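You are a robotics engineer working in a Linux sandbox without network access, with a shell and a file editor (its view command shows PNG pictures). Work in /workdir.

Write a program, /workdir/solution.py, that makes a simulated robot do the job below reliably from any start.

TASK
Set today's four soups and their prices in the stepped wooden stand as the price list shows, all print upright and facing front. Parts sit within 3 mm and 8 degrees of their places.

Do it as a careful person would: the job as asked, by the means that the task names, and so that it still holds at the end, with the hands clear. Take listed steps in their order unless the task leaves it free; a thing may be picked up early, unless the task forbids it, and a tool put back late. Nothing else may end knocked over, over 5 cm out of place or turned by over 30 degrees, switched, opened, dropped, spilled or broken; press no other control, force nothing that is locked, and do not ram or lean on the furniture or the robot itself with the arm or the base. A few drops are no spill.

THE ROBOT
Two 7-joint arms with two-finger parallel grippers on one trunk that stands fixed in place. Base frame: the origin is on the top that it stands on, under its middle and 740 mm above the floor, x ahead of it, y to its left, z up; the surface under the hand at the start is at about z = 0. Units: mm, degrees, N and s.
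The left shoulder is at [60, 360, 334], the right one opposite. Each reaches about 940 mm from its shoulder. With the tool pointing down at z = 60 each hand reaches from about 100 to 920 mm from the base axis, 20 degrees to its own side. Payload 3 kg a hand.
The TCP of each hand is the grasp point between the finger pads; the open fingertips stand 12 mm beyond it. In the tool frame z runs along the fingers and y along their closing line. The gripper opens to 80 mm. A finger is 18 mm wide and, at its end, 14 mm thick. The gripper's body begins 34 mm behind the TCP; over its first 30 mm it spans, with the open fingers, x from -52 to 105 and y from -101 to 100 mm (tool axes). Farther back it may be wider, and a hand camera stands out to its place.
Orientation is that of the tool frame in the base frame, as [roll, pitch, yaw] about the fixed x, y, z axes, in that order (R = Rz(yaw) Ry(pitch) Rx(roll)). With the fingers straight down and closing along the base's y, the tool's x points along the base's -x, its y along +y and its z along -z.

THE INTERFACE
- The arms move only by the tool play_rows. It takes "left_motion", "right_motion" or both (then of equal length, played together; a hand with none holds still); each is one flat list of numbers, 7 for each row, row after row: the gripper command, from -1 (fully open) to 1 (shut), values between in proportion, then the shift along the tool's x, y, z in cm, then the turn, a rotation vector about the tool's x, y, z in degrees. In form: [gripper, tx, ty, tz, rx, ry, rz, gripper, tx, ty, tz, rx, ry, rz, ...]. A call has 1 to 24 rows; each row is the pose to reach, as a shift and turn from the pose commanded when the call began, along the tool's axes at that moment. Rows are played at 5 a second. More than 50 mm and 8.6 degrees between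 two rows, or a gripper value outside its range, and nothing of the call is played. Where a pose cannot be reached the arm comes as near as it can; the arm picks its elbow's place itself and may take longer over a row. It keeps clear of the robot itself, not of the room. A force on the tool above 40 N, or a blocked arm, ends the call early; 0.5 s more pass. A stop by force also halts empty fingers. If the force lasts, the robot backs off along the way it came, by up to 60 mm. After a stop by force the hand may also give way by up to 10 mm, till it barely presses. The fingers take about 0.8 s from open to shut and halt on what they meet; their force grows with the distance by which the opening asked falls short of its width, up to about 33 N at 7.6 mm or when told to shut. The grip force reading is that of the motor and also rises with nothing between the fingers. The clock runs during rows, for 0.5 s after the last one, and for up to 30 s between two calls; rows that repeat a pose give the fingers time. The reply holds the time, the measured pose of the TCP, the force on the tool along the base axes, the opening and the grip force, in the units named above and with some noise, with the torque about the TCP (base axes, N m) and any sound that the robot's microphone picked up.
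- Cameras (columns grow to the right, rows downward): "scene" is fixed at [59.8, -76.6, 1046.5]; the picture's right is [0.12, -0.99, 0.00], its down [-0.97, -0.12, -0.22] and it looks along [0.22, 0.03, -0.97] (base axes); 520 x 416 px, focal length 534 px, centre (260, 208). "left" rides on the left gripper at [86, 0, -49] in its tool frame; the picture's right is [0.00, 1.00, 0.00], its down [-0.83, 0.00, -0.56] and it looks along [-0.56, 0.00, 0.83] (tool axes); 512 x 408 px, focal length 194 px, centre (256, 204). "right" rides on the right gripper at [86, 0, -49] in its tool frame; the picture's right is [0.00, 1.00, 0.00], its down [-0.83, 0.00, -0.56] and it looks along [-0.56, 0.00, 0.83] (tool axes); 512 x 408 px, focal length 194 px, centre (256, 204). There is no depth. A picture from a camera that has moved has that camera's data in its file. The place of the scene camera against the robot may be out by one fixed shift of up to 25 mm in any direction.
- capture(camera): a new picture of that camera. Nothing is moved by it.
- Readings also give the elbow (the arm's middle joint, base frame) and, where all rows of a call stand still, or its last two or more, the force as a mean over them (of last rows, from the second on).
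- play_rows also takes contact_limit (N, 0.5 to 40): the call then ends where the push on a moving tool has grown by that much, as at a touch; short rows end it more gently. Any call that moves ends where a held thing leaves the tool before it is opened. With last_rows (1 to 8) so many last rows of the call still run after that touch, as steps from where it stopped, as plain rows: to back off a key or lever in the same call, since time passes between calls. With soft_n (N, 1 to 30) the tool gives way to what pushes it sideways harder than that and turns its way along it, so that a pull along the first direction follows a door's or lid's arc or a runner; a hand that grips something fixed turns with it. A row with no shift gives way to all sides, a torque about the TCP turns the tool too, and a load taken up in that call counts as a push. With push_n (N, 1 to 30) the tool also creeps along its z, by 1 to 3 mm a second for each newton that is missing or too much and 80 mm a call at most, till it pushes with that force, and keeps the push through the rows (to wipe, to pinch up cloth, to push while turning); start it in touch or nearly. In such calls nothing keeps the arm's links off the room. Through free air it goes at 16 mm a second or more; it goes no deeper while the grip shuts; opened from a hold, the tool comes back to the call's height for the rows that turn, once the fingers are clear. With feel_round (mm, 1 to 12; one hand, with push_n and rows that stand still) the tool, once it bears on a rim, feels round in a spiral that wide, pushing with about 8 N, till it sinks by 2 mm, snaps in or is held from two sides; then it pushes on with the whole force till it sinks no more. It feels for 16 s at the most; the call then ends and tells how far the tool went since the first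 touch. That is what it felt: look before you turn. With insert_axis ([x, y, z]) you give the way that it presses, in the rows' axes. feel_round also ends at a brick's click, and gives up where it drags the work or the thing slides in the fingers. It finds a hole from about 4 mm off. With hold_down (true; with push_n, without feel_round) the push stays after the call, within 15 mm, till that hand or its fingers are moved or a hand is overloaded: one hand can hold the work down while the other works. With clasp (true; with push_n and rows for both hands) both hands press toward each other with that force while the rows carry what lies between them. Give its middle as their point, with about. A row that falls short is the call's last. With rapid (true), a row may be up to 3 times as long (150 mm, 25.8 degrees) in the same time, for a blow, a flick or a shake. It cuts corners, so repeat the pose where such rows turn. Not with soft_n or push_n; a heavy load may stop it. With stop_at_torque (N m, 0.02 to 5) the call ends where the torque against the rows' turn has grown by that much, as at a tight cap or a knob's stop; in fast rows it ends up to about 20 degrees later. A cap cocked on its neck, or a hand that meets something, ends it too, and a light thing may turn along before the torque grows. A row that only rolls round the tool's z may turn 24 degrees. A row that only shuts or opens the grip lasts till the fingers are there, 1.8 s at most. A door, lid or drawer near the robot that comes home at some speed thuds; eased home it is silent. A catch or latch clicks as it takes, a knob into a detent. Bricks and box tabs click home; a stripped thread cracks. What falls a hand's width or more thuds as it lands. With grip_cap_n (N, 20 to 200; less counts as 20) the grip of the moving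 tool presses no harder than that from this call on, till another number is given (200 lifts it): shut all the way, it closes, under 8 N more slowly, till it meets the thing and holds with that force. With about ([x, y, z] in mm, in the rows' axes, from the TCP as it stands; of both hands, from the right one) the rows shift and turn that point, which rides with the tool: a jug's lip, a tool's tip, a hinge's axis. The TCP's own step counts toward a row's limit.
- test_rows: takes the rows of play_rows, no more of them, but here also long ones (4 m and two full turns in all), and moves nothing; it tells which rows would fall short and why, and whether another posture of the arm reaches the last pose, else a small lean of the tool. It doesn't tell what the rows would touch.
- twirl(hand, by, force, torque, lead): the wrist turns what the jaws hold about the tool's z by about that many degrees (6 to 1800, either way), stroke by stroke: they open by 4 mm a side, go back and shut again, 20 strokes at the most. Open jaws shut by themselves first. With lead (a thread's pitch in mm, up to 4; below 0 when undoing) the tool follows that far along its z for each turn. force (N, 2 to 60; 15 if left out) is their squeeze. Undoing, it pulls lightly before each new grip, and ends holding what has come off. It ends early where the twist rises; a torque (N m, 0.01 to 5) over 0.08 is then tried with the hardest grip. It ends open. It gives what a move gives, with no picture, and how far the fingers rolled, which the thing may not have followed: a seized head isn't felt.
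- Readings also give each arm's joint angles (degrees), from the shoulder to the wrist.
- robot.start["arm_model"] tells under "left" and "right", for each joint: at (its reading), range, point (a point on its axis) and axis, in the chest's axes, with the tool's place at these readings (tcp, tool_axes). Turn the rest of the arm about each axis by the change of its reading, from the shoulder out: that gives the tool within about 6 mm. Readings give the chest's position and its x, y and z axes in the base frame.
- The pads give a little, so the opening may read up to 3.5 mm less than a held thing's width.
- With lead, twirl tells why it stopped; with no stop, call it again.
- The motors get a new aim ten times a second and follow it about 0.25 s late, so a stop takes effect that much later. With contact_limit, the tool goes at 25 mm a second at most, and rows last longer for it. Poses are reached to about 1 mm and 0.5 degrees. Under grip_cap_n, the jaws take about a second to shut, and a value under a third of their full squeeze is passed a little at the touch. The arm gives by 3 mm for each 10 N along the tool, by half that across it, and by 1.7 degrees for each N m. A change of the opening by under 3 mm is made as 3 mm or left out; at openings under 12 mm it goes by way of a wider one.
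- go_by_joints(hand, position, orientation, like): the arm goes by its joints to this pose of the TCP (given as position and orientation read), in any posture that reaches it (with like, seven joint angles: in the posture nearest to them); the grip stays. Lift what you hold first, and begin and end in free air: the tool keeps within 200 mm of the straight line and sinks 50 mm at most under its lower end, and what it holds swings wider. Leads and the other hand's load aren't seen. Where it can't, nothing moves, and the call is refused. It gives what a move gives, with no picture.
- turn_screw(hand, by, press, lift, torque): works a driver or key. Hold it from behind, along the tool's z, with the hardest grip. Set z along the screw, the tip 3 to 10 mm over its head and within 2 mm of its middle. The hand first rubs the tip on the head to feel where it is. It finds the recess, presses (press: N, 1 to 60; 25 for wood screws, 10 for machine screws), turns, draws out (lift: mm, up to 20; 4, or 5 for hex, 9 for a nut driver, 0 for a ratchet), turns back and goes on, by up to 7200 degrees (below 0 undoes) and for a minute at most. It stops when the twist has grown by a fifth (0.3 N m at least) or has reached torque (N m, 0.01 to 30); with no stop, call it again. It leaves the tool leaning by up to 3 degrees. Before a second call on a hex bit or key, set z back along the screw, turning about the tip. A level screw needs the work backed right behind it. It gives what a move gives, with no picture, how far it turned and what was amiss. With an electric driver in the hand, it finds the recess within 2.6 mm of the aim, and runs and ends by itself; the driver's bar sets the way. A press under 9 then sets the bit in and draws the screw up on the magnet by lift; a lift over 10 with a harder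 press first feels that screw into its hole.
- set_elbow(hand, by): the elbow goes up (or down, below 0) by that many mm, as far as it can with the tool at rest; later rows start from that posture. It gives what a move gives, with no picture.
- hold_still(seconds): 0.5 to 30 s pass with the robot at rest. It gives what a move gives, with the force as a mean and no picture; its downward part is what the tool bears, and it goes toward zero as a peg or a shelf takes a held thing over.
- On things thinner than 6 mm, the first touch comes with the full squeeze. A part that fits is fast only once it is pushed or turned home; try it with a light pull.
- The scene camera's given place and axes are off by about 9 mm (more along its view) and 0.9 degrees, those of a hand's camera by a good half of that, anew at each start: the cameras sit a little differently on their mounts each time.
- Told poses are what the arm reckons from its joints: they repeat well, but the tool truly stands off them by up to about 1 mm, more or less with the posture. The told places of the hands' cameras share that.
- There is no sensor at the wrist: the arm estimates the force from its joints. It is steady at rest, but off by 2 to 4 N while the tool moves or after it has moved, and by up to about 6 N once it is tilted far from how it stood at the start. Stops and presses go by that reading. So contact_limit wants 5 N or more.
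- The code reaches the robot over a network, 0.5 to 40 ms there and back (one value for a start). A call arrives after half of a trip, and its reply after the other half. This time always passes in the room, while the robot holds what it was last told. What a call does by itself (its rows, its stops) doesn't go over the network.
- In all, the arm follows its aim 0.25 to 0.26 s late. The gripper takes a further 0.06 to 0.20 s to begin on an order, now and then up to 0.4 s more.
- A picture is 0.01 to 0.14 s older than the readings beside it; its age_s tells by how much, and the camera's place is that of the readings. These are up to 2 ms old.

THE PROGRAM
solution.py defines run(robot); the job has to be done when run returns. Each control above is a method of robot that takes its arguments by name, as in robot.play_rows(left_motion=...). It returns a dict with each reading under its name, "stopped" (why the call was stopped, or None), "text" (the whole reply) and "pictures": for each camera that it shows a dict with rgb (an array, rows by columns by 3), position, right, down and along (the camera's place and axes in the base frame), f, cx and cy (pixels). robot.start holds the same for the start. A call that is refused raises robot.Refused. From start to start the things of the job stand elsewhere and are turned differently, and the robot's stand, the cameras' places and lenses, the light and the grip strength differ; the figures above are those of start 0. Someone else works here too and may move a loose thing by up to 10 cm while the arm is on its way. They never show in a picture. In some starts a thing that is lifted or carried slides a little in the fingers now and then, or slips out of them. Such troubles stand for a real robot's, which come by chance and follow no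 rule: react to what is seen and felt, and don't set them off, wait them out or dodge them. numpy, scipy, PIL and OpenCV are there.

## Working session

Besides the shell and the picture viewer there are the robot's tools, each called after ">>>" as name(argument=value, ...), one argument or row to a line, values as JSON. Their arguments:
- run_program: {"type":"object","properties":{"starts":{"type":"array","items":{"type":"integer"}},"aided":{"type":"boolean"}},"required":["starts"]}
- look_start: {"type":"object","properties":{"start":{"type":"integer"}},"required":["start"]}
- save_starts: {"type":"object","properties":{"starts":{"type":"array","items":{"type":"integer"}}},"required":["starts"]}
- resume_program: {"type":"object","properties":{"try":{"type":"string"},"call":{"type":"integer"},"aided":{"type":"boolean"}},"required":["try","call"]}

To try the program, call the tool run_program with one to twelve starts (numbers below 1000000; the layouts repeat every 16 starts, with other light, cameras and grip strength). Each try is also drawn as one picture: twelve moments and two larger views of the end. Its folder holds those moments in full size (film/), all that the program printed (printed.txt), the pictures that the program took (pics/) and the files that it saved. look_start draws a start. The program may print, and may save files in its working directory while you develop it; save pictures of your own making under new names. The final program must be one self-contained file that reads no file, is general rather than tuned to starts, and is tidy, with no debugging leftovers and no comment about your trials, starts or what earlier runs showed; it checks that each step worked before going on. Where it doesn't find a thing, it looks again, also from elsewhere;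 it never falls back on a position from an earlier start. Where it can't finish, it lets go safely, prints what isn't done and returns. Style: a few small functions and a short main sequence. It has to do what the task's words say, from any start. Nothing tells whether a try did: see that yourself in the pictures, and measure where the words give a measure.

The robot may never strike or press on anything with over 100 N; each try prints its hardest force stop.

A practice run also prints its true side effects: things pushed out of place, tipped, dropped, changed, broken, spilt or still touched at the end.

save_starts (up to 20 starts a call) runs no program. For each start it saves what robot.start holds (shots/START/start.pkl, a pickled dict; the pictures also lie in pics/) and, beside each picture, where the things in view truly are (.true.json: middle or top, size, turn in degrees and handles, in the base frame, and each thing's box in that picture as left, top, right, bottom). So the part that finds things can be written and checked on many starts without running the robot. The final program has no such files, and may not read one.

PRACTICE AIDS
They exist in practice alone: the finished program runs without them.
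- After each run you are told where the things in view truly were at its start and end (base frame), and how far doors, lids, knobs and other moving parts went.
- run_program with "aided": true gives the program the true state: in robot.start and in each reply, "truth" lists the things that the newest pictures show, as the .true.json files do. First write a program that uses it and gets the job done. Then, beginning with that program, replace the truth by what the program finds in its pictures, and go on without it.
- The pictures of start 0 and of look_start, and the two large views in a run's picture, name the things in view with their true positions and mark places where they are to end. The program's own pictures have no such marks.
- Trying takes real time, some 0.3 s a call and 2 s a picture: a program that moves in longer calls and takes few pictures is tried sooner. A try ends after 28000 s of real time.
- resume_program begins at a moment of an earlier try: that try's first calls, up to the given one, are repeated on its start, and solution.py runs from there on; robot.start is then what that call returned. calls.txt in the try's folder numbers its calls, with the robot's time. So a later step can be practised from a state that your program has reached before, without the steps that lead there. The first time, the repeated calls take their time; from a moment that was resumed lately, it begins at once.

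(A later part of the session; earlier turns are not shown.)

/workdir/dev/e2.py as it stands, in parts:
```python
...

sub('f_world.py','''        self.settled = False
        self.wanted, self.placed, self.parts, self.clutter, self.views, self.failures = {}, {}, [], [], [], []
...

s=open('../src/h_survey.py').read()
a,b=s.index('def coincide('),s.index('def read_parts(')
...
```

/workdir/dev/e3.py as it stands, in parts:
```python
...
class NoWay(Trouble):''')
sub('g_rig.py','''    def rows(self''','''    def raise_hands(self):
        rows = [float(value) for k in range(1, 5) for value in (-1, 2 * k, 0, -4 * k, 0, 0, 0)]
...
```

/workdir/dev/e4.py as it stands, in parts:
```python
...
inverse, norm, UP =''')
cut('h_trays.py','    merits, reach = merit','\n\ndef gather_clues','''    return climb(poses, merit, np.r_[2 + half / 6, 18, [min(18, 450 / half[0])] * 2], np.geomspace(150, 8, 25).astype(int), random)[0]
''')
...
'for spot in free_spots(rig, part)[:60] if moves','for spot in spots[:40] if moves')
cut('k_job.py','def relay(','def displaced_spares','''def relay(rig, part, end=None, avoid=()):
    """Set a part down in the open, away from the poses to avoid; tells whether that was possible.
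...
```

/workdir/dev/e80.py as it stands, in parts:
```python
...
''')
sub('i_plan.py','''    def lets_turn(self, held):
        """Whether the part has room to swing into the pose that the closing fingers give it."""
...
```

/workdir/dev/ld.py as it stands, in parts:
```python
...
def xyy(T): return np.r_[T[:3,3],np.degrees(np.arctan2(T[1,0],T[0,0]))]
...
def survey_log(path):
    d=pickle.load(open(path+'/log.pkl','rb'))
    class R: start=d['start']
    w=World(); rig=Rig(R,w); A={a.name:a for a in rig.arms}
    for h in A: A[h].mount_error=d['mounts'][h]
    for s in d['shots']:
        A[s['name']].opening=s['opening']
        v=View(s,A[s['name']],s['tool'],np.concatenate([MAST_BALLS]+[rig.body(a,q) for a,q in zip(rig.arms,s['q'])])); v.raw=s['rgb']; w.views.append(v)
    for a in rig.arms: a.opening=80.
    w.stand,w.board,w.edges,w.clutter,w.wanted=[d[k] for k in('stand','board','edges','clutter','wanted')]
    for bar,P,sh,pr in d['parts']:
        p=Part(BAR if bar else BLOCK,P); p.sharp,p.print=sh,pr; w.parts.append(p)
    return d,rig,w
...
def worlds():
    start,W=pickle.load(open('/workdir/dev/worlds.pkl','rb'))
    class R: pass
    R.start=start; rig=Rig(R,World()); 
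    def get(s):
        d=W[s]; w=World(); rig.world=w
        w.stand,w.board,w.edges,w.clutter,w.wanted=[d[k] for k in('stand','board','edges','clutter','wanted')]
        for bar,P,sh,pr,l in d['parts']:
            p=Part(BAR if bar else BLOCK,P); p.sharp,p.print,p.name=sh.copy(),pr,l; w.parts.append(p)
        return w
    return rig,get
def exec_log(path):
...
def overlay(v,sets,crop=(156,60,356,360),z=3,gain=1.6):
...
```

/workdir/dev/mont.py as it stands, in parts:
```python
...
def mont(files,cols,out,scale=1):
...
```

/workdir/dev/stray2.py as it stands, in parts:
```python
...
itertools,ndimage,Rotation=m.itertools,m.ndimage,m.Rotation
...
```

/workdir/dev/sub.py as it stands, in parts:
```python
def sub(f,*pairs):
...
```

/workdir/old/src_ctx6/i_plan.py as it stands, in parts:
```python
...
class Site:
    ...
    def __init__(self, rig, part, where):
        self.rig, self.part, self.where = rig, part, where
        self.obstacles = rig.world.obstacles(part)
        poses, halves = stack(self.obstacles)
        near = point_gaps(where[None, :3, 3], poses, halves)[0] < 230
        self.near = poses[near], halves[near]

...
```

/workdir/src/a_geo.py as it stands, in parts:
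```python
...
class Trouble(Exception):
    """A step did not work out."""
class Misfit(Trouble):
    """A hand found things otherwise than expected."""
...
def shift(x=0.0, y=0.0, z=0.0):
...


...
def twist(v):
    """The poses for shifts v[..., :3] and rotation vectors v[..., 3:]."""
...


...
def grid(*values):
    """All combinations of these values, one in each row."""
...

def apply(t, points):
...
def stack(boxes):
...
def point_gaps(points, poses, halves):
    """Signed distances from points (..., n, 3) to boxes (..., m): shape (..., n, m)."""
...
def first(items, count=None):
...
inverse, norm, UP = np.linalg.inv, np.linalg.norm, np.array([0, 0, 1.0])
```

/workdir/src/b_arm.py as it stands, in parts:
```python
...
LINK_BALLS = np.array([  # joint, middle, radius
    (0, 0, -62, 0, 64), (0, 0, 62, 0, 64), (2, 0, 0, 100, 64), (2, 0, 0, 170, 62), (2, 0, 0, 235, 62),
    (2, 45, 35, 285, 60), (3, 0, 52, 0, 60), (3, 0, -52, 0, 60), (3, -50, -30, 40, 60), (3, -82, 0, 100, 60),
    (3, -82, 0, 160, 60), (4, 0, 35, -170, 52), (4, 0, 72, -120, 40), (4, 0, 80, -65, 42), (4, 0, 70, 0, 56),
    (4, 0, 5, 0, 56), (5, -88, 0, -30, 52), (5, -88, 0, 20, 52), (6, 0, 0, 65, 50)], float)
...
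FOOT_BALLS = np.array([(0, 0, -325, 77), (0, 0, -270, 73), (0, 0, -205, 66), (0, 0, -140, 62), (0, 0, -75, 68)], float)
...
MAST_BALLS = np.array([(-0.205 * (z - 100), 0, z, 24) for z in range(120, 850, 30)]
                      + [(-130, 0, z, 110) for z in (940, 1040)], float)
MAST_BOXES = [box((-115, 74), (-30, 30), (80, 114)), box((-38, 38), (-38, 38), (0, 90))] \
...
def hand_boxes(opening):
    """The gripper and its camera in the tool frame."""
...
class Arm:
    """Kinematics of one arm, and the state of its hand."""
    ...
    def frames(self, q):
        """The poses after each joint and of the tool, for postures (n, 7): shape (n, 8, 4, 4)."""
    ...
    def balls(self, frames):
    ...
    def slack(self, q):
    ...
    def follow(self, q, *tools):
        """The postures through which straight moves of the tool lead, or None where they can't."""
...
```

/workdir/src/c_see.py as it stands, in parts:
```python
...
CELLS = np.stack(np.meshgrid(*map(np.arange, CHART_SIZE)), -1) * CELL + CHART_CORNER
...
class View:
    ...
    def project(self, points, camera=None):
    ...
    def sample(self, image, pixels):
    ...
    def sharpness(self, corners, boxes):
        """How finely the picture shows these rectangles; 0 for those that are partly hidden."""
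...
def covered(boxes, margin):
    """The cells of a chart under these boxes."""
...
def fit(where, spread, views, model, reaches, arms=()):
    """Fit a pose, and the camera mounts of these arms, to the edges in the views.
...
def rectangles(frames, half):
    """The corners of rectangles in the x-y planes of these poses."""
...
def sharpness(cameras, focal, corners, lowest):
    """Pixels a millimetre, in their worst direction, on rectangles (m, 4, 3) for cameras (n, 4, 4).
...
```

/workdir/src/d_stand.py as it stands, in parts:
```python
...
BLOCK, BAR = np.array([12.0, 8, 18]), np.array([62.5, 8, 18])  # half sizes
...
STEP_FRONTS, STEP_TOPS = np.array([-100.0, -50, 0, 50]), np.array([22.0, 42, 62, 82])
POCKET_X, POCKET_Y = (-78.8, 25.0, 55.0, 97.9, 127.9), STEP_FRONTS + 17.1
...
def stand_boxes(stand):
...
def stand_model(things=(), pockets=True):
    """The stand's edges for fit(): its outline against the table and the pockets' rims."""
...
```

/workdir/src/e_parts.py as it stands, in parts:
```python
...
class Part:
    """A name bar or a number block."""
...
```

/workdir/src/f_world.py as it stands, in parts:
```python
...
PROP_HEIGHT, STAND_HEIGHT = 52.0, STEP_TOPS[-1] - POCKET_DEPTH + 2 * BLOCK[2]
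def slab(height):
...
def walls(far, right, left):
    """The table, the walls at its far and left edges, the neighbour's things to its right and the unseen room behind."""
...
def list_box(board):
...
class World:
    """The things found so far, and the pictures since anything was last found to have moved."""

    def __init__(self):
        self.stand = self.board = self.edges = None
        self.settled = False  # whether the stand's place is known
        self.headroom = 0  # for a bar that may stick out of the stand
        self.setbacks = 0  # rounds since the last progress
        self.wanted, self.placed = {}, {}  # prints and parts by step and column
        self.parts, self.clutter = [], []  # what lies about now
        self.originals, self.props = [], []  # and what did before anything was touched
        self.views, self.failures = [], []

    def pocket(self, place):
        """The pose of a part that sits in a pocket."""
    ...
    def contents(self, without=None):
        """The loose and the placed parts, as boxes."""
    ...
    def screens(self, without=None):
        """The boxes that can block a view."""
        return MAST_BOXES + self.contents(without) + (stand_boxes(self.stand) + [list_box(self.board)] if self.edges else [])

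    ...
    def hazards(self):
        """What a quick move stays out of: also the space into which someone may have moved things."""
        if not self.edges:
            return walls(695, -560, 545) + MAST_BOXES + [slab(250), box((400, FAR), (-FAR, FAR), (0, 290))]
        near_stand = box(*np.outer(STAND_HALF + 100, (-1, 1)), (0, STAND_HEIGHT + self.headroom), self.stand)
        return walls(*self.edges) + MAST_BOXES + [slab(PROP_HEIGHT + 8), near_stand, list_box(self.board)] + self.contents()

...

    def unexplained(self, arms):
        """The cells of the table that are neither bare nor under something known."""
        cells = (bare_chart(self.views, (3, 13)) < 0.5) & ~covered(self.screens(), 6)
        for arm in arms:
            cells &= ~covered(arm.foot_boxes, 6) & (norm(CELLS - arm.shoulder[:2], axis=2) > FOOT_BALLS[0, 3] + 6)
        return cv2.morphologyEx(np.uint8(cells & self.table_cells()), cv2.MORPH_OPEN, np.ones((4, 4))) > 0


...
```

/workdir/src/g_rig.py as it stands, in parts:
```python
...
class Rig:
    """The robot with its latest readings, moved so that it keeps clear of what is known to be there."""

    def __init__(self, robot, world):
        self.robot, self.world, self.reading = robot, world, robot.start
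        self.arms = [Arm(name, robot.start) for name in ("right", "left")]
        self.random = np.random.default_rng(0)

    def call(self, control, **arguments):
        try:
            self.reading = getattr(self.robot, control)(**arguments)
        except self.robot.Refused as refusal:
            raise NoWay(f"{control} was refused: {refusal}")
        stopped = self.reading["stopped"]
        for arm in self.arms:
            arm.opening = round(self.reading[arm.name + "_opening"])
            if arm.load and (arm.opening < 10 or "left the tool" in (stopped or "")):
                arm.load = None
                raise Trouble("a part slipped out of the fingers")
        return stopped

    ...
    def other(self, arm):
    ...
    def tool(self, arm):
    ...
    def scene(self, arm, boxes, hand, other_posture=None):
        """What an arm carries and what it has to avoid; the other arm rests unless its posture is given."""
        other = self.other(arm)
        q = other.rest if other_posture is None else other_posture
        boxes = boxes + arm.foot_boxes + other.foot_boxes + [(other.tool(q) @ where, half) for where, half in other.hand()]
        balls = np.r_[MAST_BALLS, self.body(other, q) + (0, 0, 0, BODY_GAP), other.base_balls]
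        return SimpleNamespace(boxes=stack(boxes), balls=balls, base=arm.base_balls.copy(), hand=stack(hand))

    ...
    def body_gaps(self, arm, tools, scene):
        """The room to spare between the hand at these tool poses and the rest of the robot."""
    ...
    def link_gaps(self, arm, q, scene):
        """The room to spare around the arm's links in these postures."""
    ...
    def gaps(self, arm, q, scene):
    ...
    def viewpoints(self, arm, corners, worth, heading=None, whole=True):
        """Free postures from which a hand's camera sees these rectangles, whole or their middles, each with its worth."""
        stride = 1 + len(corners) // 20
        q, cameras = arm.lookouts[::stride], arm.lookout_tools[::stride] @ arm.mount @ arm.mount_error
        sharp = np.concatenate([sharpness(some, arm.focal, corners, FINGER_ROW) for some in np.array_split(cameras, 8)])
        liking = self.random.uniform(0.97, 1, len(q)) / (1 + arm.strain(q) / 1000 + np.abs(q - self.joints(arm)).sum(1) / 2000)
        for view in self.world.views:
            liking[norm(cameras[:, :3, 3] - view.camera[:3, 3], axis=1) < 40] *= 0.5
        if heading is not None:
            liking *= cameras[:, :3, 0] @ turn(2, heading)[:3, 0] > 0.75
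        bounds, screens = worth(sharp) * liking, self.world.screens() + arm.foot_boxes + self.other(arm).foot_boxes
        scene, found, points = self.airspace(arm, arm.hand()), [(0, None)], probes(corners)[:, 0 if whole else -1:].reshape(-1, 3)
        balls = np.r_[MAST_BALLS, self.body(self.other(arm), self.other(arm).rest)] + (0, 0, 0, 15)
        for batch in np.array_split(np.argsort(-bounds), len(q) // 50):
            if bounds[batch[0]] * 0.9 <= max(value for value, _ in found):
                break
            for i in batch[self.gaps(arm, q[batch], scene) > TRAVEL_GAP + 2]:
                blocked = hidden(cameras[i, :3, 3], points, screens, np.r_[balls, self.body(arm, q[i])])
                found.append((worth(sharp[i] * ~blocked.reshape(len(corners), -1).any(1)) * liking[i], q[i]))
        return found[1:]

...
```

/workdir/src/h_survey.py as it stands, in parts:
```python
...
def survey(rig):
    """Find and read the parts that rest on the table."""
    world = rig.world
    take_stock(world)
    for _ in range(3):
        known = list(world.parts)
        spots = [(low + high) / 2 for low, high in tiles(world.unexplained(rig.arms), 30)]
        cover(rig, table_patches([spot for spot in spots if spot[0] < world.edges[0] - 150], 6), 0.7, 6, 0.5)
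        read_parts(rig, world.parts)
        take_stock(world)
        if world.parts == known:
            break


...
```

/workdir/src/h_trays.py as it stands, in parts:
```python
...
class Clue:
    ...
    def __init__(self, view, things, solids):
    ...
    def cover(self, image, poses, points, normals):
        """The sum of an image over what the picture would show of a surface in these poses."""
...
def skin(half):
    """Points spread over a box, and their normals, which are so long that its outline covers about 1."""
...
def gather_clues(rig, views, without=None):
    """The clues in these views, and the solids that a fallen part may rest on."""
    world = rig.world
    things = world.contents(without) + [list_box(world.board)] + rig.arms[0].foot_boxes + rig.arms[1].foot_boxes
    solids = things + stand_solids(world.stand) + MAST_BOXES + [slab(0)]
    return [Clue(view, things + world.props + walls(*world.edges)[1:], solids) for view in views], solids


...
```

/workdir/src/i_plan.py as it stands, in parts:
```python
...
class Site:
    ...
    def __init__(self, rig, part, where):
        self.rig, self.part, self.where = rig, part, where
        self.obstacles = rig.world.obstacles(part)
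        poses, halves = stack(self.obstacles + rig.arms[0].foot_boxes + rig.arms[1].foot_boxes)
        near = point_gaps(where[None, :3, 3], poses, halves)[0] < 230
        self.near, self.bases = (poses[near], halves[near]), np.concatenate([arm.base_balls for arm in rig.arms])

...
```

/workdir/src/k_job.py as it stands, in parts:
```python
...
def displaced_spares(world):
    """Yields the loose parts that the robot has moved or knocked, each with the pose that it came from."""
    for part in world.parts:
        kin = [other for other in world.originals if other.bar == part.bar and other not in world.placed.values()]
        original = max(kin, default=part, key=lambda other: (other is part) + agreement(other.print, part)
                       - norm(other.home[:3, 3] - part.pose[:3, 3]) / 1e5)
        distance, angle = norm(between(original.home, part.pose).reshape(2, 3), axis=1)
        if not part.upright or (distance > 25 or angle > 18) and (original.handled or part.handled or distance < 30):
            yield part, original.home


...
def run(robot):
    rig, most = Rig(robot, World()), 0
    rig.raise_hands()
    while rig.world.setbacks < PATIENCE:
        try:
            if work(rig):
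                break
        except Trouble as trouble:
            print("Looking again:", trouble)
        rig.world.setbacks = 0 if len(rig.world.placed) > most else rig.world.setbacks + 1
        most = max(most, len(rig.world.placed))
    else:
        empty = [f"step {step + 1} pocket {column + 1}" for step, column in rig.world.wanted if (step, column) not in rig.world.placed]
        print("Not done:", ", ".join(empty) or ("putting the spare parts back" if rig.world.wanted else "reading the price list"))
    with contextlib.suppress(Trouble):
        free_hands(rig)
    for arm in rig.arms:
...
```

```bash
cd /workdir/dev; cat > t83.py <<'E'
from ld import *
import os
rnd=np.random.default_rng(0); R=[]
for path in sys.argv[2:]:
    d,rig,w,view=exec_log(path); k=first(i for i,s in enumerate(d['shots']) if s['stand'] is not None and len(s['contents'])>5)
    for i in range(k,len(d['shots']),2):
        v=view(i); s=v.s; C=s['contents']; st=s['stand']; v.load=[(v.tool@v.held.in_hand,v.held.part.half+3)] if v.held else []
        spots=np.array([st@shift(POCKET_X[c],POCKET_Y[r],STEP_TOPS[r]) for r,c in w.wanted])
        if (v.sharpness(rectangles(spots, BLOCK[:2]), MAST_BOXES + stand_boxes(st)) > 0.4).sum() <= 3: continue
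        row=[]
        for L in (0,10,25,60):
            a=rnd.uniform(0,6.28); T=st@shift(L*np.cos(a),L*np.sin(a)); C2=[((T@inverse(st)@c[0]) if c[0][2,3]>25 else c[0],c[1]) for c in C]
            M=stand_model(C2); T2,share=fit(T,[3,3,0,0,0,1],[v],M,[3,2]); E=M(v,T2); n=len(E[0][1])+len(E[1][1]); E=E[0][1]
            out=np.cross(E[:,1],UP); g=[v.sample(v.green,v.project(apply(T2,E[:,0]+k*out))) for k in(-4,4)] if len(E) else np.zeros((2,0))
            row.append((share,n,len(E),(g[0]>0.3).sum()+(g[1]<-0.8).sum()))
        R.append(row)
pickle.dump(np.array(R,float),open(sys.argv[1],'wb'))
E
(python t83.py a.pkl ../runs/030_start13 > o1.txt 2>&1 & python t83.py b.pkl ../runs/030_start7 ../runs/023_start5 ../runs/025_start1 > o2.txt 2>&1; wait); cat o1.txt o2.txt | tail -5; python - <<'E'
import pickle,numpy as np
np.set_printoptions(suppress=True,precision=2,linewidth=170)
R=np.concatenate([pickle.load(open(f,'rb')) for f in('a.pkl','b.pkl')]); print(R.shape)
for k in range(4):
    sh,n,m,bad=R[:,k].T; f=bad/(m+10)
    print(k,'share',np.percentile(sh,[0,2,10,50,90,100]),'bad',np.percentile(f,[0,5,25,50,90,98,100]),'| old',(sh<.45).mean().round(3),[((sh<a)&(f>b)).mean().round(3).item() for a,b in((.45,.1),(.55,.1),(.55,.15),(.6,.15),(.6,.2))], ((sh<.25)|(sh<.55)&(f>.15)).mean().round(3))
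print(R[R[:,0,0]<.6,0].T)
E
```

```text
(270, 4, 4)
0 share [0.37 0.46 0.65 0.79 0.94 1.  ] bad [0.   0.   0.   0.   0.03 0.09 0.27] | old 0.022 [0.004, 0.004, 0.004, 0.004, 0.004] 0.004
1 share [0.02 0.05 0.1  0.28 0.56 0.96] bad [0.   0.04 0.31 0.42 0.69 0.85 0.9 ] | old 0.759 [0.719, 0.822, 0.796, 0.848, 0.804] 0.811
2 share [0.   0.03 0.08 0.19 0.41 0.66] bad [0.   0.15 0.41 0.56 0.83 0.89 0.93] | old 0.933 [0.896, 0.93, 0.922, 0.926, 0.907] 0.956
3 share [0.   0.04 0.08 0.15 0.3  0.65] bad [0.   0.2  0.5  0.67 0.86 0.9  0.92] | old 0.974 [0.941, 0.956, 0.956, 0.956, 0.941] 0.978
[[  0.5    0.51   0.4    0.39   0.37   0.45   0.6    0.51   0.49   0.41   0.55   0.59   0.38   0.54   0.53]
 [189.   171.   115.   117.   114.   115.   121.   192.   109.   160.   154.   158.   189.   125.   177.  ]
 [ 29.    12.    17.    24.    19.    23.    30.     7.    13.    11.    23.    22.    28.    12.    25.  ]
 [  0.     0.     0.     0.     0.     0.     4.     0.     0.     0.     0.     1.     9.     1.     0.  ]]
```

```bash
cd /workdir/dev; python - <<'E'
from sub import sub
sub('f_world.py','''        if (view.sharpness(rectangles(spots, BLOCK[:2]), MAST_BOXES + stand_boxes(self.stand)) > 0.4).sum() > 3 \\
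                and fit(self.stand, [3, 3, 0, 0, 0, 1], [view], stand_model(self.contents()), [3, 2])[1] < 0.45:
            raise Trouble("the stand has been moved")
''','''        if (view.sharpness(rectangles(spots, BLOCK[:2]), MAST_BOXES + stand_boxes(self.stand)) > 0.4).sum() > 3:
            model = stand_model(self.contents())
            stand, share = fit(self.stand, [3, 3, 0, 0, 0, 1], [view], model, [3, 2])
            rim = model(view, stand)[0][1]
            inner, outer = (view.sample(view.green, view.project(apply(stand, rim[:, 0] + np.cross(rim[:, 1], side * UP))))
                            for side in (-4, 4))
            miscoloured = (inner > 0.3).sum() + (outer < -0.8).sum() > 0.15 * len(rim) + 1.5
            if share < (0.55 if miscoloured else 0.25):
                raise Misfit("the stand has been moved")
''','''    def __init__(self):
        self.stand''','''    def __init__(self, arms):
        self.arms, self.feet = arms, [foot for arm in arms for foot in arm.foot_boxes]
        self.stand''','return MAST_BOXES + self.contents(without) + (stand','return MAST_BOXES + self.feet + self.contents(without) + (stand',
'''            return walls(695, -560, 545) + MAST_BOXES + [slab(250)''','''            return walls(695, -560, 545) + MAST_BOXES + [slab(250)''',
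'return walls(*self.edges) + MAST_BOXES + [slab(PROP_HEIGHT + 8), near_stand, list_box(self.board)] + self.contents()','return walls(*self.edges) + self.screens() + [slab(PROP_HEIGHT + 8), near_stand]',
'def unexplained(self, arms):','def unexplained(self):','''        for arm in arms:
            cells &= ~covered(arm.foot_boxes, 6) & (norm(CELLS - arm.shoulder[:2], axis=2) > FOOT_BALLS[0, 3] + 6)
''','''        for arm in self.arms:
            cells &= norm(CELLS - arm.shoulder[:2], axis=2) > FOOT_BALLS[0, 3] + 6
''')
sub('g_rig.py','''    def __init__(self, robot, world):
        self.robot, self.world, self.reading = robot, world, robot.start
        self.arms = [Arm(name, robot.start) for name in ("right", "left")]
        self.random = np.random.default_rng(0)
''','''    def __init__(self, robot):
        self.robot, self.reading = robot, robot.start
        self.arms = [Arm(name, robot.start) for name in ("right", "left")]
        self.world, self.random = World(self.arms), np.random.default_rng(0)
''','boxes = boxes + arm.foot_boxes + other.foot_boxes + [','boxes = boxes + [','self.world.screens() + arm.foot_boxes + self.other(arm).foot_boxes','self.world.screens()')
sub('h_survey.py','world.unexplained(rig.arms)','world.unexplained()')
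sub('h_trays.py','+ rig.arms[0].foot_boxes + rig.arms[1].foot_boxes','+ world.feet')
sub('i_plan.py','stack(self.obstacles + rig.arms[0].foot_boxes + rig.arms[1].foot_boxes)','stack(self.obstacles)')
sub('k_job.py','world.unexplained(rig.arms)','world.unexplained()','Rig(robot, World())','Rig(robot)','''        if not part.upright or (distance''','''        if original.home[2, 2] > 0.99 and not part.upright or (distance''')
s=open('ld.py').read()
s=s.replace("w=World(); rig=Rig(R,w);","rig=Rig(R); w=rig.world;").replace("rig=Rig(R,World())","rig=Rig(R)").replace("w=World(); rig.world=w","w=World(rig.arms); rig.world=w"); open('ld.py','w').write(s)
E
cat > t84.py <<'E'
from ld import *
R=[]
for path in sys.argv[1:]:
    d,rig,w,view=exec_log(path)
    for n,c in enumerate(d['calls']):
        if c['k']!='go_by_joints': continue
        k=int(c['a']['hand']=='left'); arm=rig.arms[k]; a,b=c['q'][k],np.array(c['a']['like']); Q=np.linspace(a,b,25)
        sc=rig.scene(arm,MAST_BOXES+w.feet,hand_boxes(80),c['q'][1-k]); F=arm.frames(Q); P=F[:,-1,:3,3]
        mid=arm.balls(F); r=LINK_BALLS[:,4]
        mast=(norm(mid[:,:,None]-MAST_BALLS[:,:3],axis=-1)-r[:,None]-MAST_BALLS[:,3]).min()
        g=(rig.body_gaps(arm,F[:,-1],sc).min(),rig.link_gaps(arm,Q,sc).min(),mast,arm.slack(Q).min(),np.abs(b-a).max(),norm(P-np.linspace(P[0],P[-1],25),axis=1).max(),P[[0,-1],2].min()-P[:,2].min())
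        R.append(('refused' in c,)+g)
        if 'refused' in c and not (R[-2][0]): print(path[-3:],n,arm.name[0],a.round().astype(int),b.round().astype(int),np.round(g).astype(int))
R=np.array(R); ok=R[R[:,0]==0]; print(len(R),len(ok)); print(np.percentile(ok,[0,2,10,50,90,100],axis=0).round())
E
python t84.py ../runs/030_start7 ../runs/030_start13 | cut -c1-200
```

```text
rt7 117 r [100 -32 -12 116 -44 114  35] [141 -77   7 132 -63 100  65] [73 43 47 22 44 44  0]
rt7 234 l [ -21  -34  -22  166   13   72 -140] [ -3 -18  29 157  23  97   9] [ 54  50 212   8 149  37   1]
rt7 466 l [  16   46   79  138  -77   48 -107] [  42   17   55  135  -44   54 -143] [27 20 24  8 35 31 28]
rt7 495 r [147 -63   6 170 -46  94 -71] [137 -77 -56  97  27 118 -97] [ 39  27 107   4  74 117   0]
rt7 884 r [ -28  -17   68  125  -28   68 -171] [ -30   13   83  147  -24   33 -196] [199  73 168   7  35  44   0]
t13 277 l [38  5 -4 69 -1 92 49] [ 91  49 -25  75   0  85  98] [34 43 47 21 53 78  0]
t13 279 l [49  9 -8 88  0 70 84] [ 91  49 -25  75   0  85  98] [34 43 47 21 42 42  0]
t13 281 l [ 90  36 -33  85   4  73 106] [ 91  49 -25  75   0  85  98] [34 43 47 12 12  4  0]
t13 283 l [ 92  29 -30  90   8  70 105] [ 91  49 -25  75   0  85  98] [34 43 47 14 20  5  0]
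t13 336 r [ 127  -39    5  141    4   84 -133] [ 143  -66    1  120    9   95 -103] [35 44 53 21 30 37  0]
t13 338 r [ 129  -43   10  152    2   75 -147] [ 135  -64   -4  122   23   92 -155] [56 86 90 22 30 45  0]
t13 341 r [ 65  32 120 102 -24 148   8] [ 44  10  80  88 -16 132   6] [-32 -10  -6 -30  40  44  10]
t13 350 l [  60  -14   12  162   24   49 -163] [103   4 -17 159  23  -8  -9] [ 29  56  60  12 154  15  12]
t13 352 l [  58  -19    4  132    4   65 -176] [103   4 -17 159  23  -8  -9] [ 29  56  60  15 166  53   0]
t13 354 l [ 95 -24 -12 128  18  52 -56] [103   4 -17 159  23  -8  -9] [29 55 59 15 60 51  0]
t13 356 l [ 94 -24 -10 128  19  52 -57] [103   4 -17 159  23  -8  -9] [29 55 59 15 60 50  0]
t13 388 l [ -44  -15  -11  163   10   65 -166] [ 34 -27  10 152 -10 109 -13] [ 64  46 226  11 153  52   0]
t13 1194 l [100 -41 -25 125  32  79 113] [103 -78   6 145  26  86  88] [ 55  48 150   6  37  38   0]
1321 1295
[[  0. -33. -61. -57. -70.   0.   0.   0.]
 [  0.  28.  34.  40.   5.  10.   2.   0.]
 [  0.  40.  43.  85.   8.  30.   6.   0.]
 [  0. 171.  60. 182.  33.  51.  51.   0.]
 [  0. 229.  73. 226.  56.  98. 105.   0.]
 [  0. 390.  97. 268.  71. 277. 140.  35.]]
```

```bash
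cd /workdir/dev; cat > t85.py <<'E'
from ld import *
for path in sys.argv[1:]:
    d,rig,w,view=exec_log(path); E=[]
    for n,c in enumerate(d['calls']):
        if c['k']!='go_by_joints' or 'refused' in c: continue
        k=int(c['a']['hand']=='left'); arm=rig.arms[k]; a,b=c['q'][k],np.array(c['a']['like']); q=np.array(c['r'][arm.name+'_joint angles'])
        e=np.abs(q-b).max(); E.append(e)
        if e>12:
            sc=rig.scene(arm,MAST_BOXES+w.feet,hand_boxes(80),c['q'][1-k]); Q=np.linspace(a,b,25)
            print(path[-3:],n,arm.name[0],a.round().astype(int),b.round().astype(int),q.round().astype(int),arm.tool(b)[:3,3].round(),rig.gaps(arm,Q,sc).min().round(),round(c['r']['time']-d['calls'][n-1].get('r',c['r'])['time'],1))
    print(np.percentile(E,[50,90,98,100]))
d=pickle.load(open('/workdir/runs/030_start7/log.pkl','rb'))
for n in list(range(336,343))+list(range(402,410)):
    c=d['calls'][n]; r=c.get('r',{}); print(n,c['k'],{k:v for k,v in c['a'].items() if 'motion' not in k and k in('contact_limit','hand')},r.get('left_position'),r.get('left_wrist_force'),r.get('left_opening'),str(r.get('stopped'))[:90],np.round(r.get('left_joint angles',[])).astype(int))
E
python t85.py ../runs/030_start7 ../runs/030_start13 | cut -c1-230; grep -E "^ *(69|70|71|8[3-6])[0-9] " ../runs/030_start7/notes.txt | grep -v inspect | cut -c1-200
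```

```text
 698  62 c333 take 0.91 [0.0, -0.2, 0.3] [57.0, 22.0, 17.0, 121.0, 5.0, 29.0, -50.0]
 708  62 c340 gripped 16 16.0 16.0 [0.2, 0.1, -0.8, -0.2, -0.1, -0.3]
 711  62 c342 !!Misfit the fingers did not get a part free [168, -227, 56] run/run/work/fill_next/deliver/take
 853  75 c401 take 0.88 [-1.2, -0.2, 0.3] [12.0, 47.0, 70.0, 133.0, 42.0, -7.0, 79.0]
 860  75 c406 gripped 16 16.0 16.0 [0.0, 0.0, -0.4, -0.1, -0.3, 0.2]
 865  75 c409 !!Trouble a part slipped out of the fingers [167, -229, 153] set_down/visit/travel/hop/callTraceback (most recent call last):
  File "/workdir/dev/t85.py", line 10, in <module>
    print(path[-3:],n,arm.name[0],a.round().astype(int),b.round().astype(int),q.round().astype(int),arm.tool(b)[:3,3].round(),rig.gaps(arm,Q,sc).min().round(),round(c['r']['time']-d['calls'][n-1].get('r',c['r'])['time'],1))
                                                                                                                                                                                    ~~~~~~~~~~~~~~~~~~~~~~~~~~~~~~~^^^^^^^^
KeyError: 'time'
```

```bash
cd /workdir/dev; sed -i "s/,round(c\['r'\]\['time'\]-d\['calls'\]\[n-1\].get('r',c\['r'\])\['time'\],1))/)/" t85.py; python t85.py ../runs/030_start7 ../runs/030_start13 | cut -c1-230
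```

```text
rt7 28 r [ 30   6  13 111   9  76  28] [ 49   2   4 106   1  80 -23] [ 34   2  20 106   1  80 -22] [377.  79. 385.] 30.0
rt7 408 l [ 12  47  70 133  43  -8  78] [ 45 -21   8 117 -20  64  15] [ 12  47  70 133  43  -8  78] [405. -20. 547.] 30.0
rt7 907 r [   6   10   46  137   -6   40 -152] [ 30   1  -2 148   0  31 -56] [ 18   2  10 148  -1  31 -55] [ 454. -153.  153.] 30.0
rt7 1012 l [-41 -29  14 133  23  79  24] [-22  27   4 109   6  91   8] [-32   9  11 117  11  87  14] [497. 474. 153.] 30.0
[ 1.13  4.39  9.14 71.34]
t13 97 r [ 16  -6  -5 105  -1  93  -2] [51  2  4 89 -1 86 -9] [37  2 19 88 -2 86 -9] [390. 113. 529.] 30.0
t13 339 r [ 129  -43   10  152    2   75 -147] [150 -65  23 129 -26 110 -73] [ 89  58 160 114 -33 164  13] [ -99. -307.  622.] 30.0
t13 451 r [ 28   4   0 145   1   4  74] [ 80   1  -6 134  21  50  72] [ 68   1   6 134  21  49  72] [161. 123. 223.] 30.0
t13 1196 l [ 89 -70  17 153  -8  98  75] [126 -80  44 165 -36  83  95] [140 -68  36 163 -46  94 106] [-77. 198. 479.] 30.0
t13 1815 r [ 17  -9  42 164  28  13 -26] [  39   -2    3  150   -5   44 -193] [  24   -2   18  150   -4   44 -194] [ 355. -105.  153.] 30.0
t13 2269 l [ 98 -50  30 164 -18  84  53] [119 -78  19 128 -15  58  36] [ -89  -56   -9  123 -121  156   66] [-138.  281.  800.] 30.0
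t13 2306 r [  54   -2   19  166  -23  -19 -136] [  52   -1   -4  141  -14   20 -125] [  40   -1    8  141  -13   20 -126] [419.  42. 245.] 30.0
t13 2351 r [  53   -2   19  166  -23  -19 -136] [  28    9   -1  154   19   -8 -147] [  29    9   -6  155    2   -8 -133] [ 506. -181.  135.] 30.0
t13 2363 l [102 -62  27 141 -32  80  52] [ 92 -77  21 150 -37  86  53] [139 -65   5 145 -57 117  77] [ 74. 155. 579.] 30.0
t13 2399 r [  52   -2   21  166  -22  -19 -137] [  52   -1   -4  141  -14   20 -125] [  39   -1    9  141  -13   20 -126] [419.  42. 245.] 30.0
t13 2553 l [ 24 -24   3 135  17  86  22] [ 86   4 -33 128  -4  73  -1] [ 74   4 -21 128  -4  73  -1] [338.  19. 228.] 30.0
t13 2571 r [  53   -2   19  166  -25  -19 -135] [  52   -1   -4  141  -14   20 -125] [  40   -1    8  141  -14   20 -125] [419.  42. 245.] 30.0
t13 2582 l [ 97 -54  37 149 -14 101  55] [ 68 -80  18 126  -3 102  15] [ 98 -70  17 125 -19 107  38] [  9. 225. 652.] 30.0
t13 2600 l [ 23 -24   4 135  17  86  22] [ 86   4 -33 128  -4  73  -1] [ 73   4 -20 128  -4  73  -1] [338.  19. 228.] 30.0
t13 2640 l [ 23 -24   4 135  17  86  22] [ 86   4 -33 128  -4  73  -1] [ 73   4 -20 128  -4  73   0] [338.  19. 228.] 30.0
t13 2658 r [  54   -2   18  166  -23  -19 -137] [  25    4   20  157   21  -17 -142] [  39    4    4  157   13  -17 -136] [448. -46. 194.] 30.0
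t13 2703 r [  54   -2   18  166  -22  -19 -137] [  25    4   20  157   21  -17 -142] [  40    4    3  157   15  -17 -137] [448. -46. 194.] 30.0
[  1.12   4.15  11.46 208.15]
336 play_rows {'contact_limit': 8.0} [168.5, -227.1, 55.5] [-0.5, -0.5, -0.5] 31.4 None [ 63  33  15 122   0  16 -42]
337 test_rows {} None None None None []
338 play_rows {'contact_limit': 8.0} [167.5, -227.8, 27.3] [2.0, 0.8, -0.8] 31.4 None [ 64  38  14 121  -1  14 -42]
339 play_rows {} [167.5, -227.8, 27.4] [2.0, 0.6, -0.7] 16.3 None [ 64  37  14 121  -1  14 -42]
340 play_rows {'contact_limit': 20.0} [168.0, -227.0, 55.0] [2.7, 0.9, -0.3] 0.0 stopped in row 1 (left hand): the held thing left the tool; the commanded pose is now the  [ 63  34  15 122  -1  16 -42]
341 play_rows {} [168.0, -227.3, 55.5] [2.8, 1.7, -0.7] 31.8 None [ 63  33  15 122  -1  16 -42]
342 play_rows {} [167.6, -227.2, 153.3] [1.8, -1.1, -0.5] 31.8 None [ 59  21  20 124   2  27 -42]
402 play_rows {'contact_limit': 8.0} [167.1, -228.1, 54.8] [0.0, 0.1, -1.7] 31.8 None [ 16  66  63 129  35 -16  72]
403 test_rows {} None None None None []
404 play_rows {'contact_limit': 8.0} [167.0, -228.5, 27.7] [0.2, -0.2, -1.5] 31.8 None [ 16  71  62 127  32 -18  70]
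405 play_rows {} [166.8, -228.3, 27.5] [0.6, -0.1, -1.6] 15.9 None [ 16  71  62 127  32 -18  70]
406 play_rows {'contact_limit': 20.0} [167.1, -228.1, 55.3] [1.1, -0.8, -1.2] 15.9 None [ 15  66  64 129  35 -17  72]
407 play_rows {} [167.0, -228.4, 152.7] [0.5, 0.2, -0.7] 15.9 None [ 12  47  70 133  43  -8  78]
408 go_by_joints {'hand': 'left'} [167.0, -228.6, 152.7] [0.4, 0.2, -0.4] 0.0 stopped (left hand): the held thing left the tool; the commanded pose is now the measured  [ 12  47  70 133  43  -8  78]
409 go_by_joints {'hand': 'left'} [560.6, -105.1, 529.0] [0.1, 0.1, 0.0] 0.0 None [ 4  5 37 98 21 46 39]
```

```bash
cd /workdir/dev; cat > t86.py <<'E'
from ld import *
for path in sys.argv[1:]:
    d,rig,w,view=exec_log(path); lo=[]
    for n,c in enumerate(d['calls']):
        r=c.get('r',{})
        if c['k']=='go_by_joints' and r:
            b=np.array(c['a']['like']); q=np.array(r[c['a']['hand']+'_joint angles']); lo.append((b[1],q[1],np.abs(q-b).max()))
        if c['k']=='test_rows' and 'fall short' in r['text']:
            k=int('left_motion' in c['a']); arm=rig.arms[k]; row=np.array(list(c['a'].values())[0][-7:]); T=arm.tool(c['q'][k]); G=T@twist(np.r_[row[1:4]*10,row[4:]]); P=arm.follow(c['q'][k],G)
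            sc=rig.scene(arm,MAST_BOXES+w.feet,hand_boxes(round(40-40*row[0])),c['q'][1-k])
            print(n,arm.name,c['q'][k].round(),G[:3,3].round(),None if P is None else (P[-1].round(),rig.body_gaps(arm,arm.frames(P)[:,-1],sc).round(),rig.link_gaps(arm,P,sc).round()),r['text'][:200])
        if r.get('stopped') and ('force' in r['stopped'] or 'N' in r['stopped']) and 'contact_limit' not in c['a'] and 'push_n' not in c['a'] or any(norm(r.get(h+'_wrist_force',[0]))>25 for h in('left','right')):
            print(n,c['k'],{k:v for k,v in c['a'].items() if 'motion' not in k},r['stopped'],[(r[h+'_position'],r[h+'_wrist_force']) for h in('left','right')])
    print(np.array(sorted(lo)[:14]).round().T)
E
python t86.py ../runs/030_start7 ../runs/030_start13 | cut -c1-420
```

```text
464 left [  16.   46.   79.  138.  -77.   48. -107.] [   1. -139.   43.] None left hand would fall short: row 1, 2, 3, 4 (row 1: the arm would meet the robot's body; short by 6.0 mm and 0.0 degrees; another posture of the arm reaches the last pose)
[[-80. -63. -57. -54. -51. -51. -51. -51. -44. -44. -44. -44. -44. -43.]
 [-78. -63. -58. -54. -50. -49. -49. -49. -44. -44. -44. -44. -44. -44.]
 [  6.   3.   6.   1.   4.   4.   4.   4.   2.   2.   2.   2.   2.   2.]]
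1243 left [  13.   50.   84.  137.  -64.   58. -146.] [  -0. -112.   55.] (array([  24.,   55.,   67.,  134.,  -76.,   51., -140.]), array([13., 13., 15., 16., 18.]), array([42., 40., 38., 37., 36.])) left hand would fall short: row 3, 4 (row 3: the arm would meet the robot's body; short by 11.0 mm and 0.0 degrees; no clear posture reaches the last pose from here; it does with the tool turned by [-
[[-80. -80. -79. -78. -77. -70. -69. -68. -67. -65. -65. -64. -64. -63.]
 [-70. -68. -79. -56. -65. -71. -70. -69. -67. -64.  58. -65. -64. -63.]
 [ 31.  14.   1. 208.  47.   2.   3.   3.   1.   3. 137.   3.   1.   2.]]
```

```bash
cd /workdir/dev
python - <<'E'
import re,numpy as np,pickle,collections
np.set_printoptions(suppress=True,precision=2,linewidth=200)
L=[l for s in(7,13) for l in open(f'../runs/030_start{s}/notes.txt')]
I=np.array([[float(x) for x in re.findall(r'-?\d+\.?\d*',l.split('inspect')[1])] for l in L if ' inspect ' in l])
for bar in(0,1):
    X=I[(I[:,1]==0)==bar]; print(bar,len(X),np.percentile(X[:,2],[0,5,50,100]),np.percentile(X[:,3],[0,50,95,100])); print(X[np.argsort(X[:,2]-X[:,3])[:4]].tolist())
S=[eval('['+l.split('seated')[1].replace('] [','],[')+']') for l in L if ' seated ' in l]
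for s in S:
    s=np.array(s); b=max(range(3),key=lambda i:s[i,0]+15*(i==0))
    if b or s[0,0]<60 or abs(s[0,2])>2 or abs(s[0,3])>2: print(s.tolist())
print(len(S))
for k in('insert','felt','wiggled'):
    X=np.array([eval(l.split(' '+k+' ')[1].split(']')[0]+']') for l in L if ' '+k+' ' in l]); print(k,len(X),'z',np.sort(X[:,2]))
X=np.array([float(l.split(' take ')[1].split()[0]) for l in L if ' take ' in l]); print(np.sort(X)[:8])
d=pickle.load(open('../runs/030_start7/log.pkl','rb'))
print(collections.Counter(re.sub(r'[\d.]+','#',c['r']['stopped'])[:110] for c in d['calls'] if c.get('r',{}).get('stopped')))
E
grep -E "^39[0-9][0-9] " ../runs/030_start13/notes.txt | cut -c1-200 | tail -8
```

```text
0 301 [0.86 1.   1.35 2.34] [0.09 0.42 1.09 1.25]
[[3.0, 3.0, 1.01, 1.18], [3.0, 3.0, 1.09, 1.15], [3.0, 3.0, 1.11, 1.16], [3.0, 3.0, 1.21, 1.25]]
1 79 [2.33 2.38 2.82 3.15] [0.06 0.09 0.12 0.14]
[[1.0, 0.0, 2.33, 0.11], [1.0, 0.0, 2.33, 0.11], [1.0, 0.0, 2.33, 0.1], [1.0, 0.0, 2.38, 0.07]]
[[52.5, -0.0, 0.3, 0.3], [57.1, 0.7, 5.3, 21.5], [62.5, -3.4, 3.3, -18.4]]
[[55.0, -0.6, -0.1, -0.7], [55.1, -0.3, 4.8, 17.8], [55.0, -2.6, 3.0, -20.0]]
37
insert 37 z [-0.6 -0.5 -0.5 -0.5 -0.4 -0.4 -0.3 -0.3 -0.2 -0.2 -0.2 -0.2 -0.2 -0.2 -0.2 -0.1 -0.1 -0.1 -0.1 -0.1 -0.   0.1  0.3  0.4  0.4  1.1  6.6  7.5  7.6  7.6  7.7  7.8  7.8  8.1  8.2  8.3  8.4]
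felt 11 z [-0.8 -0.6 -0.5 -0.4 -0.3 -0.2 -0.2 -0.1  0.1  0.2  0.7]
wiggled 8 z [-0.5 -0.4 -0.3 -0.3 -0.2 -0.2 -0.1 -0.1]
[0.23 0.71 0.75 0.77 0.79 0.8  0.8  0.82]
Counter({'stopped in row # (left hand): the force on the tool changed by as much as was asked; the commanded pose now li': 13, 'stopped in row # (right hand): the force on the tool changed by as much as was asked; the commanded pose now l': 8, 'stopped in row # (left hand): it sank and bears again, or is held from two sides; the commanded pose is now th': 3, 'stopped (left hand): the held thing left the tool; the commanded pose is now the measured one': 2, 'stopped in row # (left hand): the held thing left the tool; the commanded pose is now the measured one': 1, 'stopped in row # (left hand): the force on the tool passed its limit at # N (the readings are from after the s': 1, 'stopped in row # (right hand): the force on the tool passed its limit at # N (the readings are from after the ': 1, 'stopped in row # (left hand): the arm was blocked (forearm on something outside); the commanded pose is now th': 1})
3946 331 c2045 aim 0.71 [0.1, 0.5, -0.2]
3948 331 c2049 insert [-0.2, 0.2, 8.2, 0.3, -0.1, 0.1] [-1.3, -1.2, 0.8]
3952 331 c2050 felt [-1.0, 0.6, -0.2, 0.2, -0.1, -0.1] stopped in row 4 (right hand): it sank and bears again, or is held from two side
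3957 332 c2056 aim 0.85 [-0.3, -0.1, 0.3]
3957 332 c2056 seated [83.3, -0.5, -1.0, -1.7] [16.7, 0.4, 3.8, 18.4] [45.2, 0.4, 2.7, -20.0]
3957 332 c2056 == (3, 0) right [392.9, -317.5] 90.28 0.95
3964 333 c2060 take 0.23 [-0.5, -0.9, -3.8] [5.0, -16.0, 2.0, 168.0, 2.0, 28.0, -59.0]
3964 333 c2060 !!Misfit a part is no longer where it was [393, -318, 154] run/run/work/fill_next/deliver/take
```

```bash
cd /workdir/dev; cat > t87.py <<'E'
from ld import *
d,rig,w,view=exec_log('/workdir/runs/030_start7')
for n,c in enumerate(d['calls']):
    r=c.get('r',{}); s=r.get('stopped') or ''
    if 'passed its' in s or 'blocked' in s:
        h='left' if 'left hand' in s else 'right'; k=int(h=='left'); p=[x for x in d['calls'][:n] if 'time' in x.get('r',{})][-1]['r']
        print(n,c['k'],{k:v for k,v in c['a'].items() if 'motion' not in k},np.round(c['a'].get(h+'_motion',[0])[-7:],1),s[:130],'\n   ',p[h+'_position'],'->',r[h+'_position'],r[h+'_wrist_force'],c['q'][k].round(),np.round(r[h+'_joint angles']),r[h+'_opening'])
        arm=rig.arms[k]; q=np.array(r[h+'_joint angles']); mid=arm.balls(arm.frames(q))[0]; B=np.r_[MAST_BALLS]; g=(norm(mid[:,None]-B[:,:3],axis=-1)-LINK_BALLS[:,4:]-B[:,3]); print('    mast',g.min().round(),np.unravel_index(g.argmin(),g.shape),'list',(point_gaps(mid,*stack([list_box(w.board)]))[:,0]-LINK_BALLS[:,4]).min().round(),'low',(mid[:,2]-LINK_BALLS[:,4]).min().round())
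d,rig,w,view=exec_log('/workdir/runs/030_start13')
st=[s for s in d['states'] if s['kind']=='survey' and len(s['placed'])==16][0]
ims=[]
for i in range(st['first'],st['n']):
    s=d['shots'][i]
    if s['placed']!=d['shots'][i+1]['placed']:
        for j in range(i-3,i+1):
            v=view(j); ims.append(overlay(v,[(apply(w.pocket((3,3)),BLOCK*grid(*[(-1,1)]*3)),(0,0,255))],crop=(0,0,512,260),z=1))
v=view(332); bar=[c for c in v.s['contents'] if c[1][0]>30 and c[0][2,3]<20 and c[0][1,3]<0][0]; print([ (t['name'],t['centre'],t['yaw']) for t in v.s['truth'] if 'bar' in t['name']][:2],xyy(bar[0]))
ims.append(overlay(v,[(apply(bar[0],BAR*grid(*[(-1,1)]*3)),(0,0,255))],crop=(0,0,512,260),z=1))
mont(ims,3,'/workdir/pics/t87.png')
E
python t87.py | cut -c1-330
```

```text
830 play_rows {'contact_limit': 8.0} [ 1.  -0.7 -0.   1.5  0.2 -0.4  0.1] stopped in row 2 (left hand): the force on the tool passed its limit at 48 N (the readings are from after the stop); the commanded 
    [315.9, 237.8, 92.6] -> [315.7, 237.4, 80.6] [2.4, -2.1, 0.2] [-10.  -5.  43. 167. -31.  34. -30.] [-12.  -1.  43. 166. -37.  34. -25.] 15.9
    mast 234.0 (np.int64(0), np.int64(6)) list 238.0 low 160.0
898 play_rows {'contact_limit': 8.0} [ 1.  -0.  -0.   1.7  0.1 -0.1 -0.2] stopped in row 2 (right hand): the force on the tool passed its limit at 40 N (the readings are from after the stop); the commande 
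    [311.8, 6.0, 92.8] -> [312.1, 6.5, 80.8] [-0.3, -0.3, -0.1] [  -8.   23.   57.  145.  -43.   28. -183.] [  -5.   25.   54.  144.  -46.   28. -181.] 15.9
    mast 204.0 (np.int64(14), np.int64(4)) list 244.0 low 173.0
1075 play_rows {'contact_limit': 8.0} [ 1.  -3.1 -0.   1.3  0.1 -0.1  0.2] stopped in row 3 (left hand): the arm was blocked (forearm on something outside); the commanded pose is now the measured one 
    [456.9, 446.7, 88.5] -> [456.8, 447.5, 62.8] [0.9, -2.4, -2.8] [ 94.  70. -66. 159. -14.   6. -58.] [ 92.  73. -62. 157. -13.   5. -56.] 35.1
    mast 67.0 (np.int64(7), np.int64(7)) list 109.0 low 71.0
[('clam chowder name bar', [390.0, -316.0, 18.0], -127.0), ('tomato basil name bar', [279.0, 99.0, 71.0], 94.0)] [ 392.92 -317.54   18.   -114.96]
```

View /workdir/pics/t87.png

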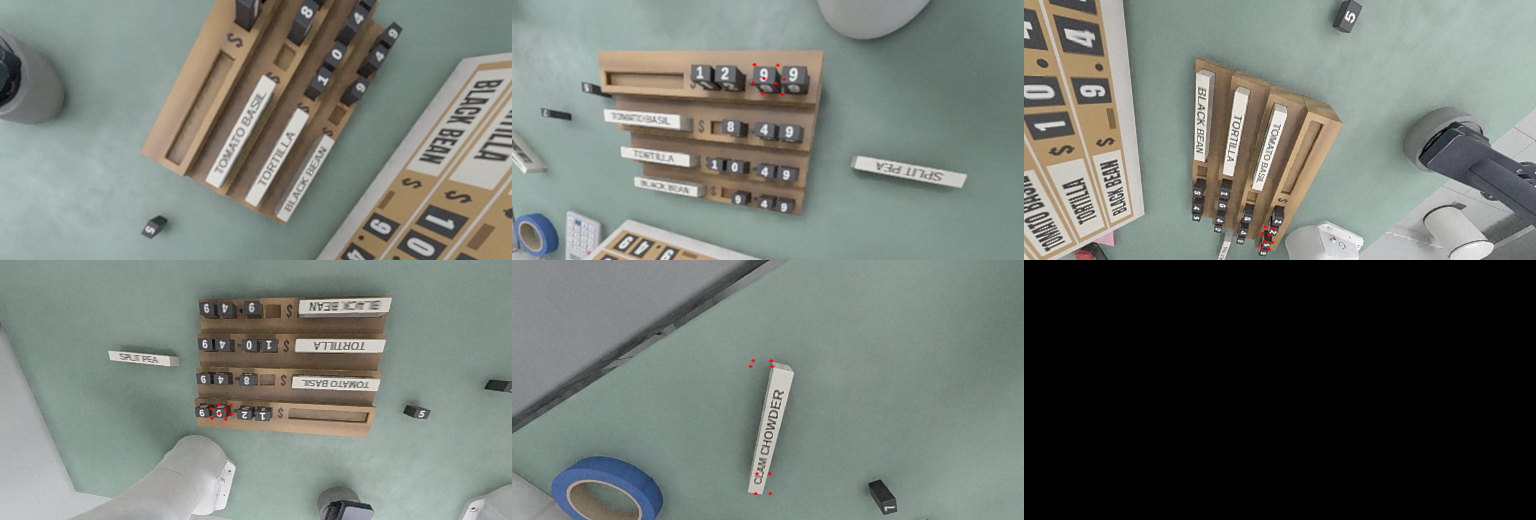

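```bash
cd /workdir/dev; cat > t88.py <<'E'
from ld import *
d,rig,w,view=exec_log('/workdir/runs/030_start7')
c=d['calls'][1075]; q=np.array(c['r']['left_joint angles']); arm=rig.arms[1]; mid=arm.balls(arm.frames(q))[0]; s=d['shots'][165]
for name,B in (('stand',stand_boxes(s['stand'])),('parts',s['contents']),('clutter',w.clutter),('feet',w.feet)):
    g=point_gaps(mid,*stack(B))-LINK_BALLS[:,4:]; i,j=np.unravel_index(g.argmin(),g.shape); print(name,g.min().round(),'ball',i,mid[i].round(),B[j][0][:3,3].round())
print(arm.tool(q).round(2)); print(mid[9:].round().tolist()); print(w.edges)
print(c['r']['stopped'])
R=[]
for path in ('/workdir/runs/030_start7','/workdir/runs/030_start13'):
    d,rig,w,view=exec_log(path); seen=set()
    for st in d['states']:
        if st['kind']=='survey' and st['placed'] and len(st['placed']) not in seen:
            seen.add(len(st['placed'])); w.stand=st['stand']
            V=[view(i) for i in range(st['first']+4,min(st['n'],st['first']+12))]
            corners=[rectangles(w.stand @ shift(x, z=50), (90, 115))[None] for x in(-70,70)]
            V=sorted(V,key=lambda v:-max(v.sharpness(c,MAST_BOXES)[0] for c in corners))[:4]
            P=d['shots'][st['first']]['placed']; w.placed={p:Part(BLOCK if p[1] else BAR,None) for p in P}
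            for place in m.itertools.product(range(4),range(5)):
                part=w.placed.get(place) or Part(BLOCK if place[1] else BAR,None); clues,_=gather_clues(rig,V,part)
                R.append([part.bar,place in P]+[sum(cl.cover(getattr(cl,im),w.pocket(place)[None],*skin(part.half)) for cl in clues)[0] for im in('foreign','ground')])
R=np.array(R,float)
for bar in(0,1):
    for there in(0,1):
        X=R[(R[:,0]==bar)&(R[:,1]==there)]; print(bar,there,len(X),np.percentile(X[:,2],[0,50,100]),np.percentile(X[:,3],[0,50,100]),np.percentile(X[:,2]/(X[:,2]+X[:,3]),[0,5,50,95,100]))
E
python t88.py | cut -c1-300
```

```text
stand 50.0 ball 17 [399. 287. 139.] [305. 109.  21.]
parts 32.0 ball 17 [399. 287. 139.] [365. 236.  51.]
clutter 182.0 ball 18 [413. 326. 121.] [630. 437.  26.]
feet 155.0 ball 0 [ -2. 362. 334.] [-12. 360.  58.]
[[  0.14   0.94   0.31 456.85]
 [  0.38  -0.34   0.86 447.78]
 [  0.91  -0.    -0.41  62.68]
 [  0.     0.     0.     1.  ]]
[[226.0, 83.0, 321.0], [249.0, 132.0, 294.0], [291.0, 180.0, 296.0], [334.0, 225.0, 301.0], [359.0, 271.0, 282.0], [377.0, 322.0, 245.0], [335.0, 314.0, 196.0], [384.0, 244.0, 159.0], [399.0, 287.0, 139.0], [413.0, 326.0, 121.0]]
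(np.float64(740.0), np.float64(-476.0), np.float64(742.0))
stopped in row 3 (left hand): the arm was blocked (forearm on something outside); the commanded pose is now the measured one
0 0 45 [0.  0.  0.1] [1.76 2.72 3.42] [0.   0.   0.   0.01 0.03]
0 1 83 [0.86 1.4  2.33] [0.12 0.39 1.99] [0.3  0.57 0.78 0.9  0.92]
1 0 12 [0.01 0.02 0.05] [2.55 2.86 3.24] [0.   0.   0.01 0.01 0.02]
1 1 20 [2.33 2.61 3.15] [0.06 0.09 0.12] [0.95 0.95 0.97 0.98 0.98]
```

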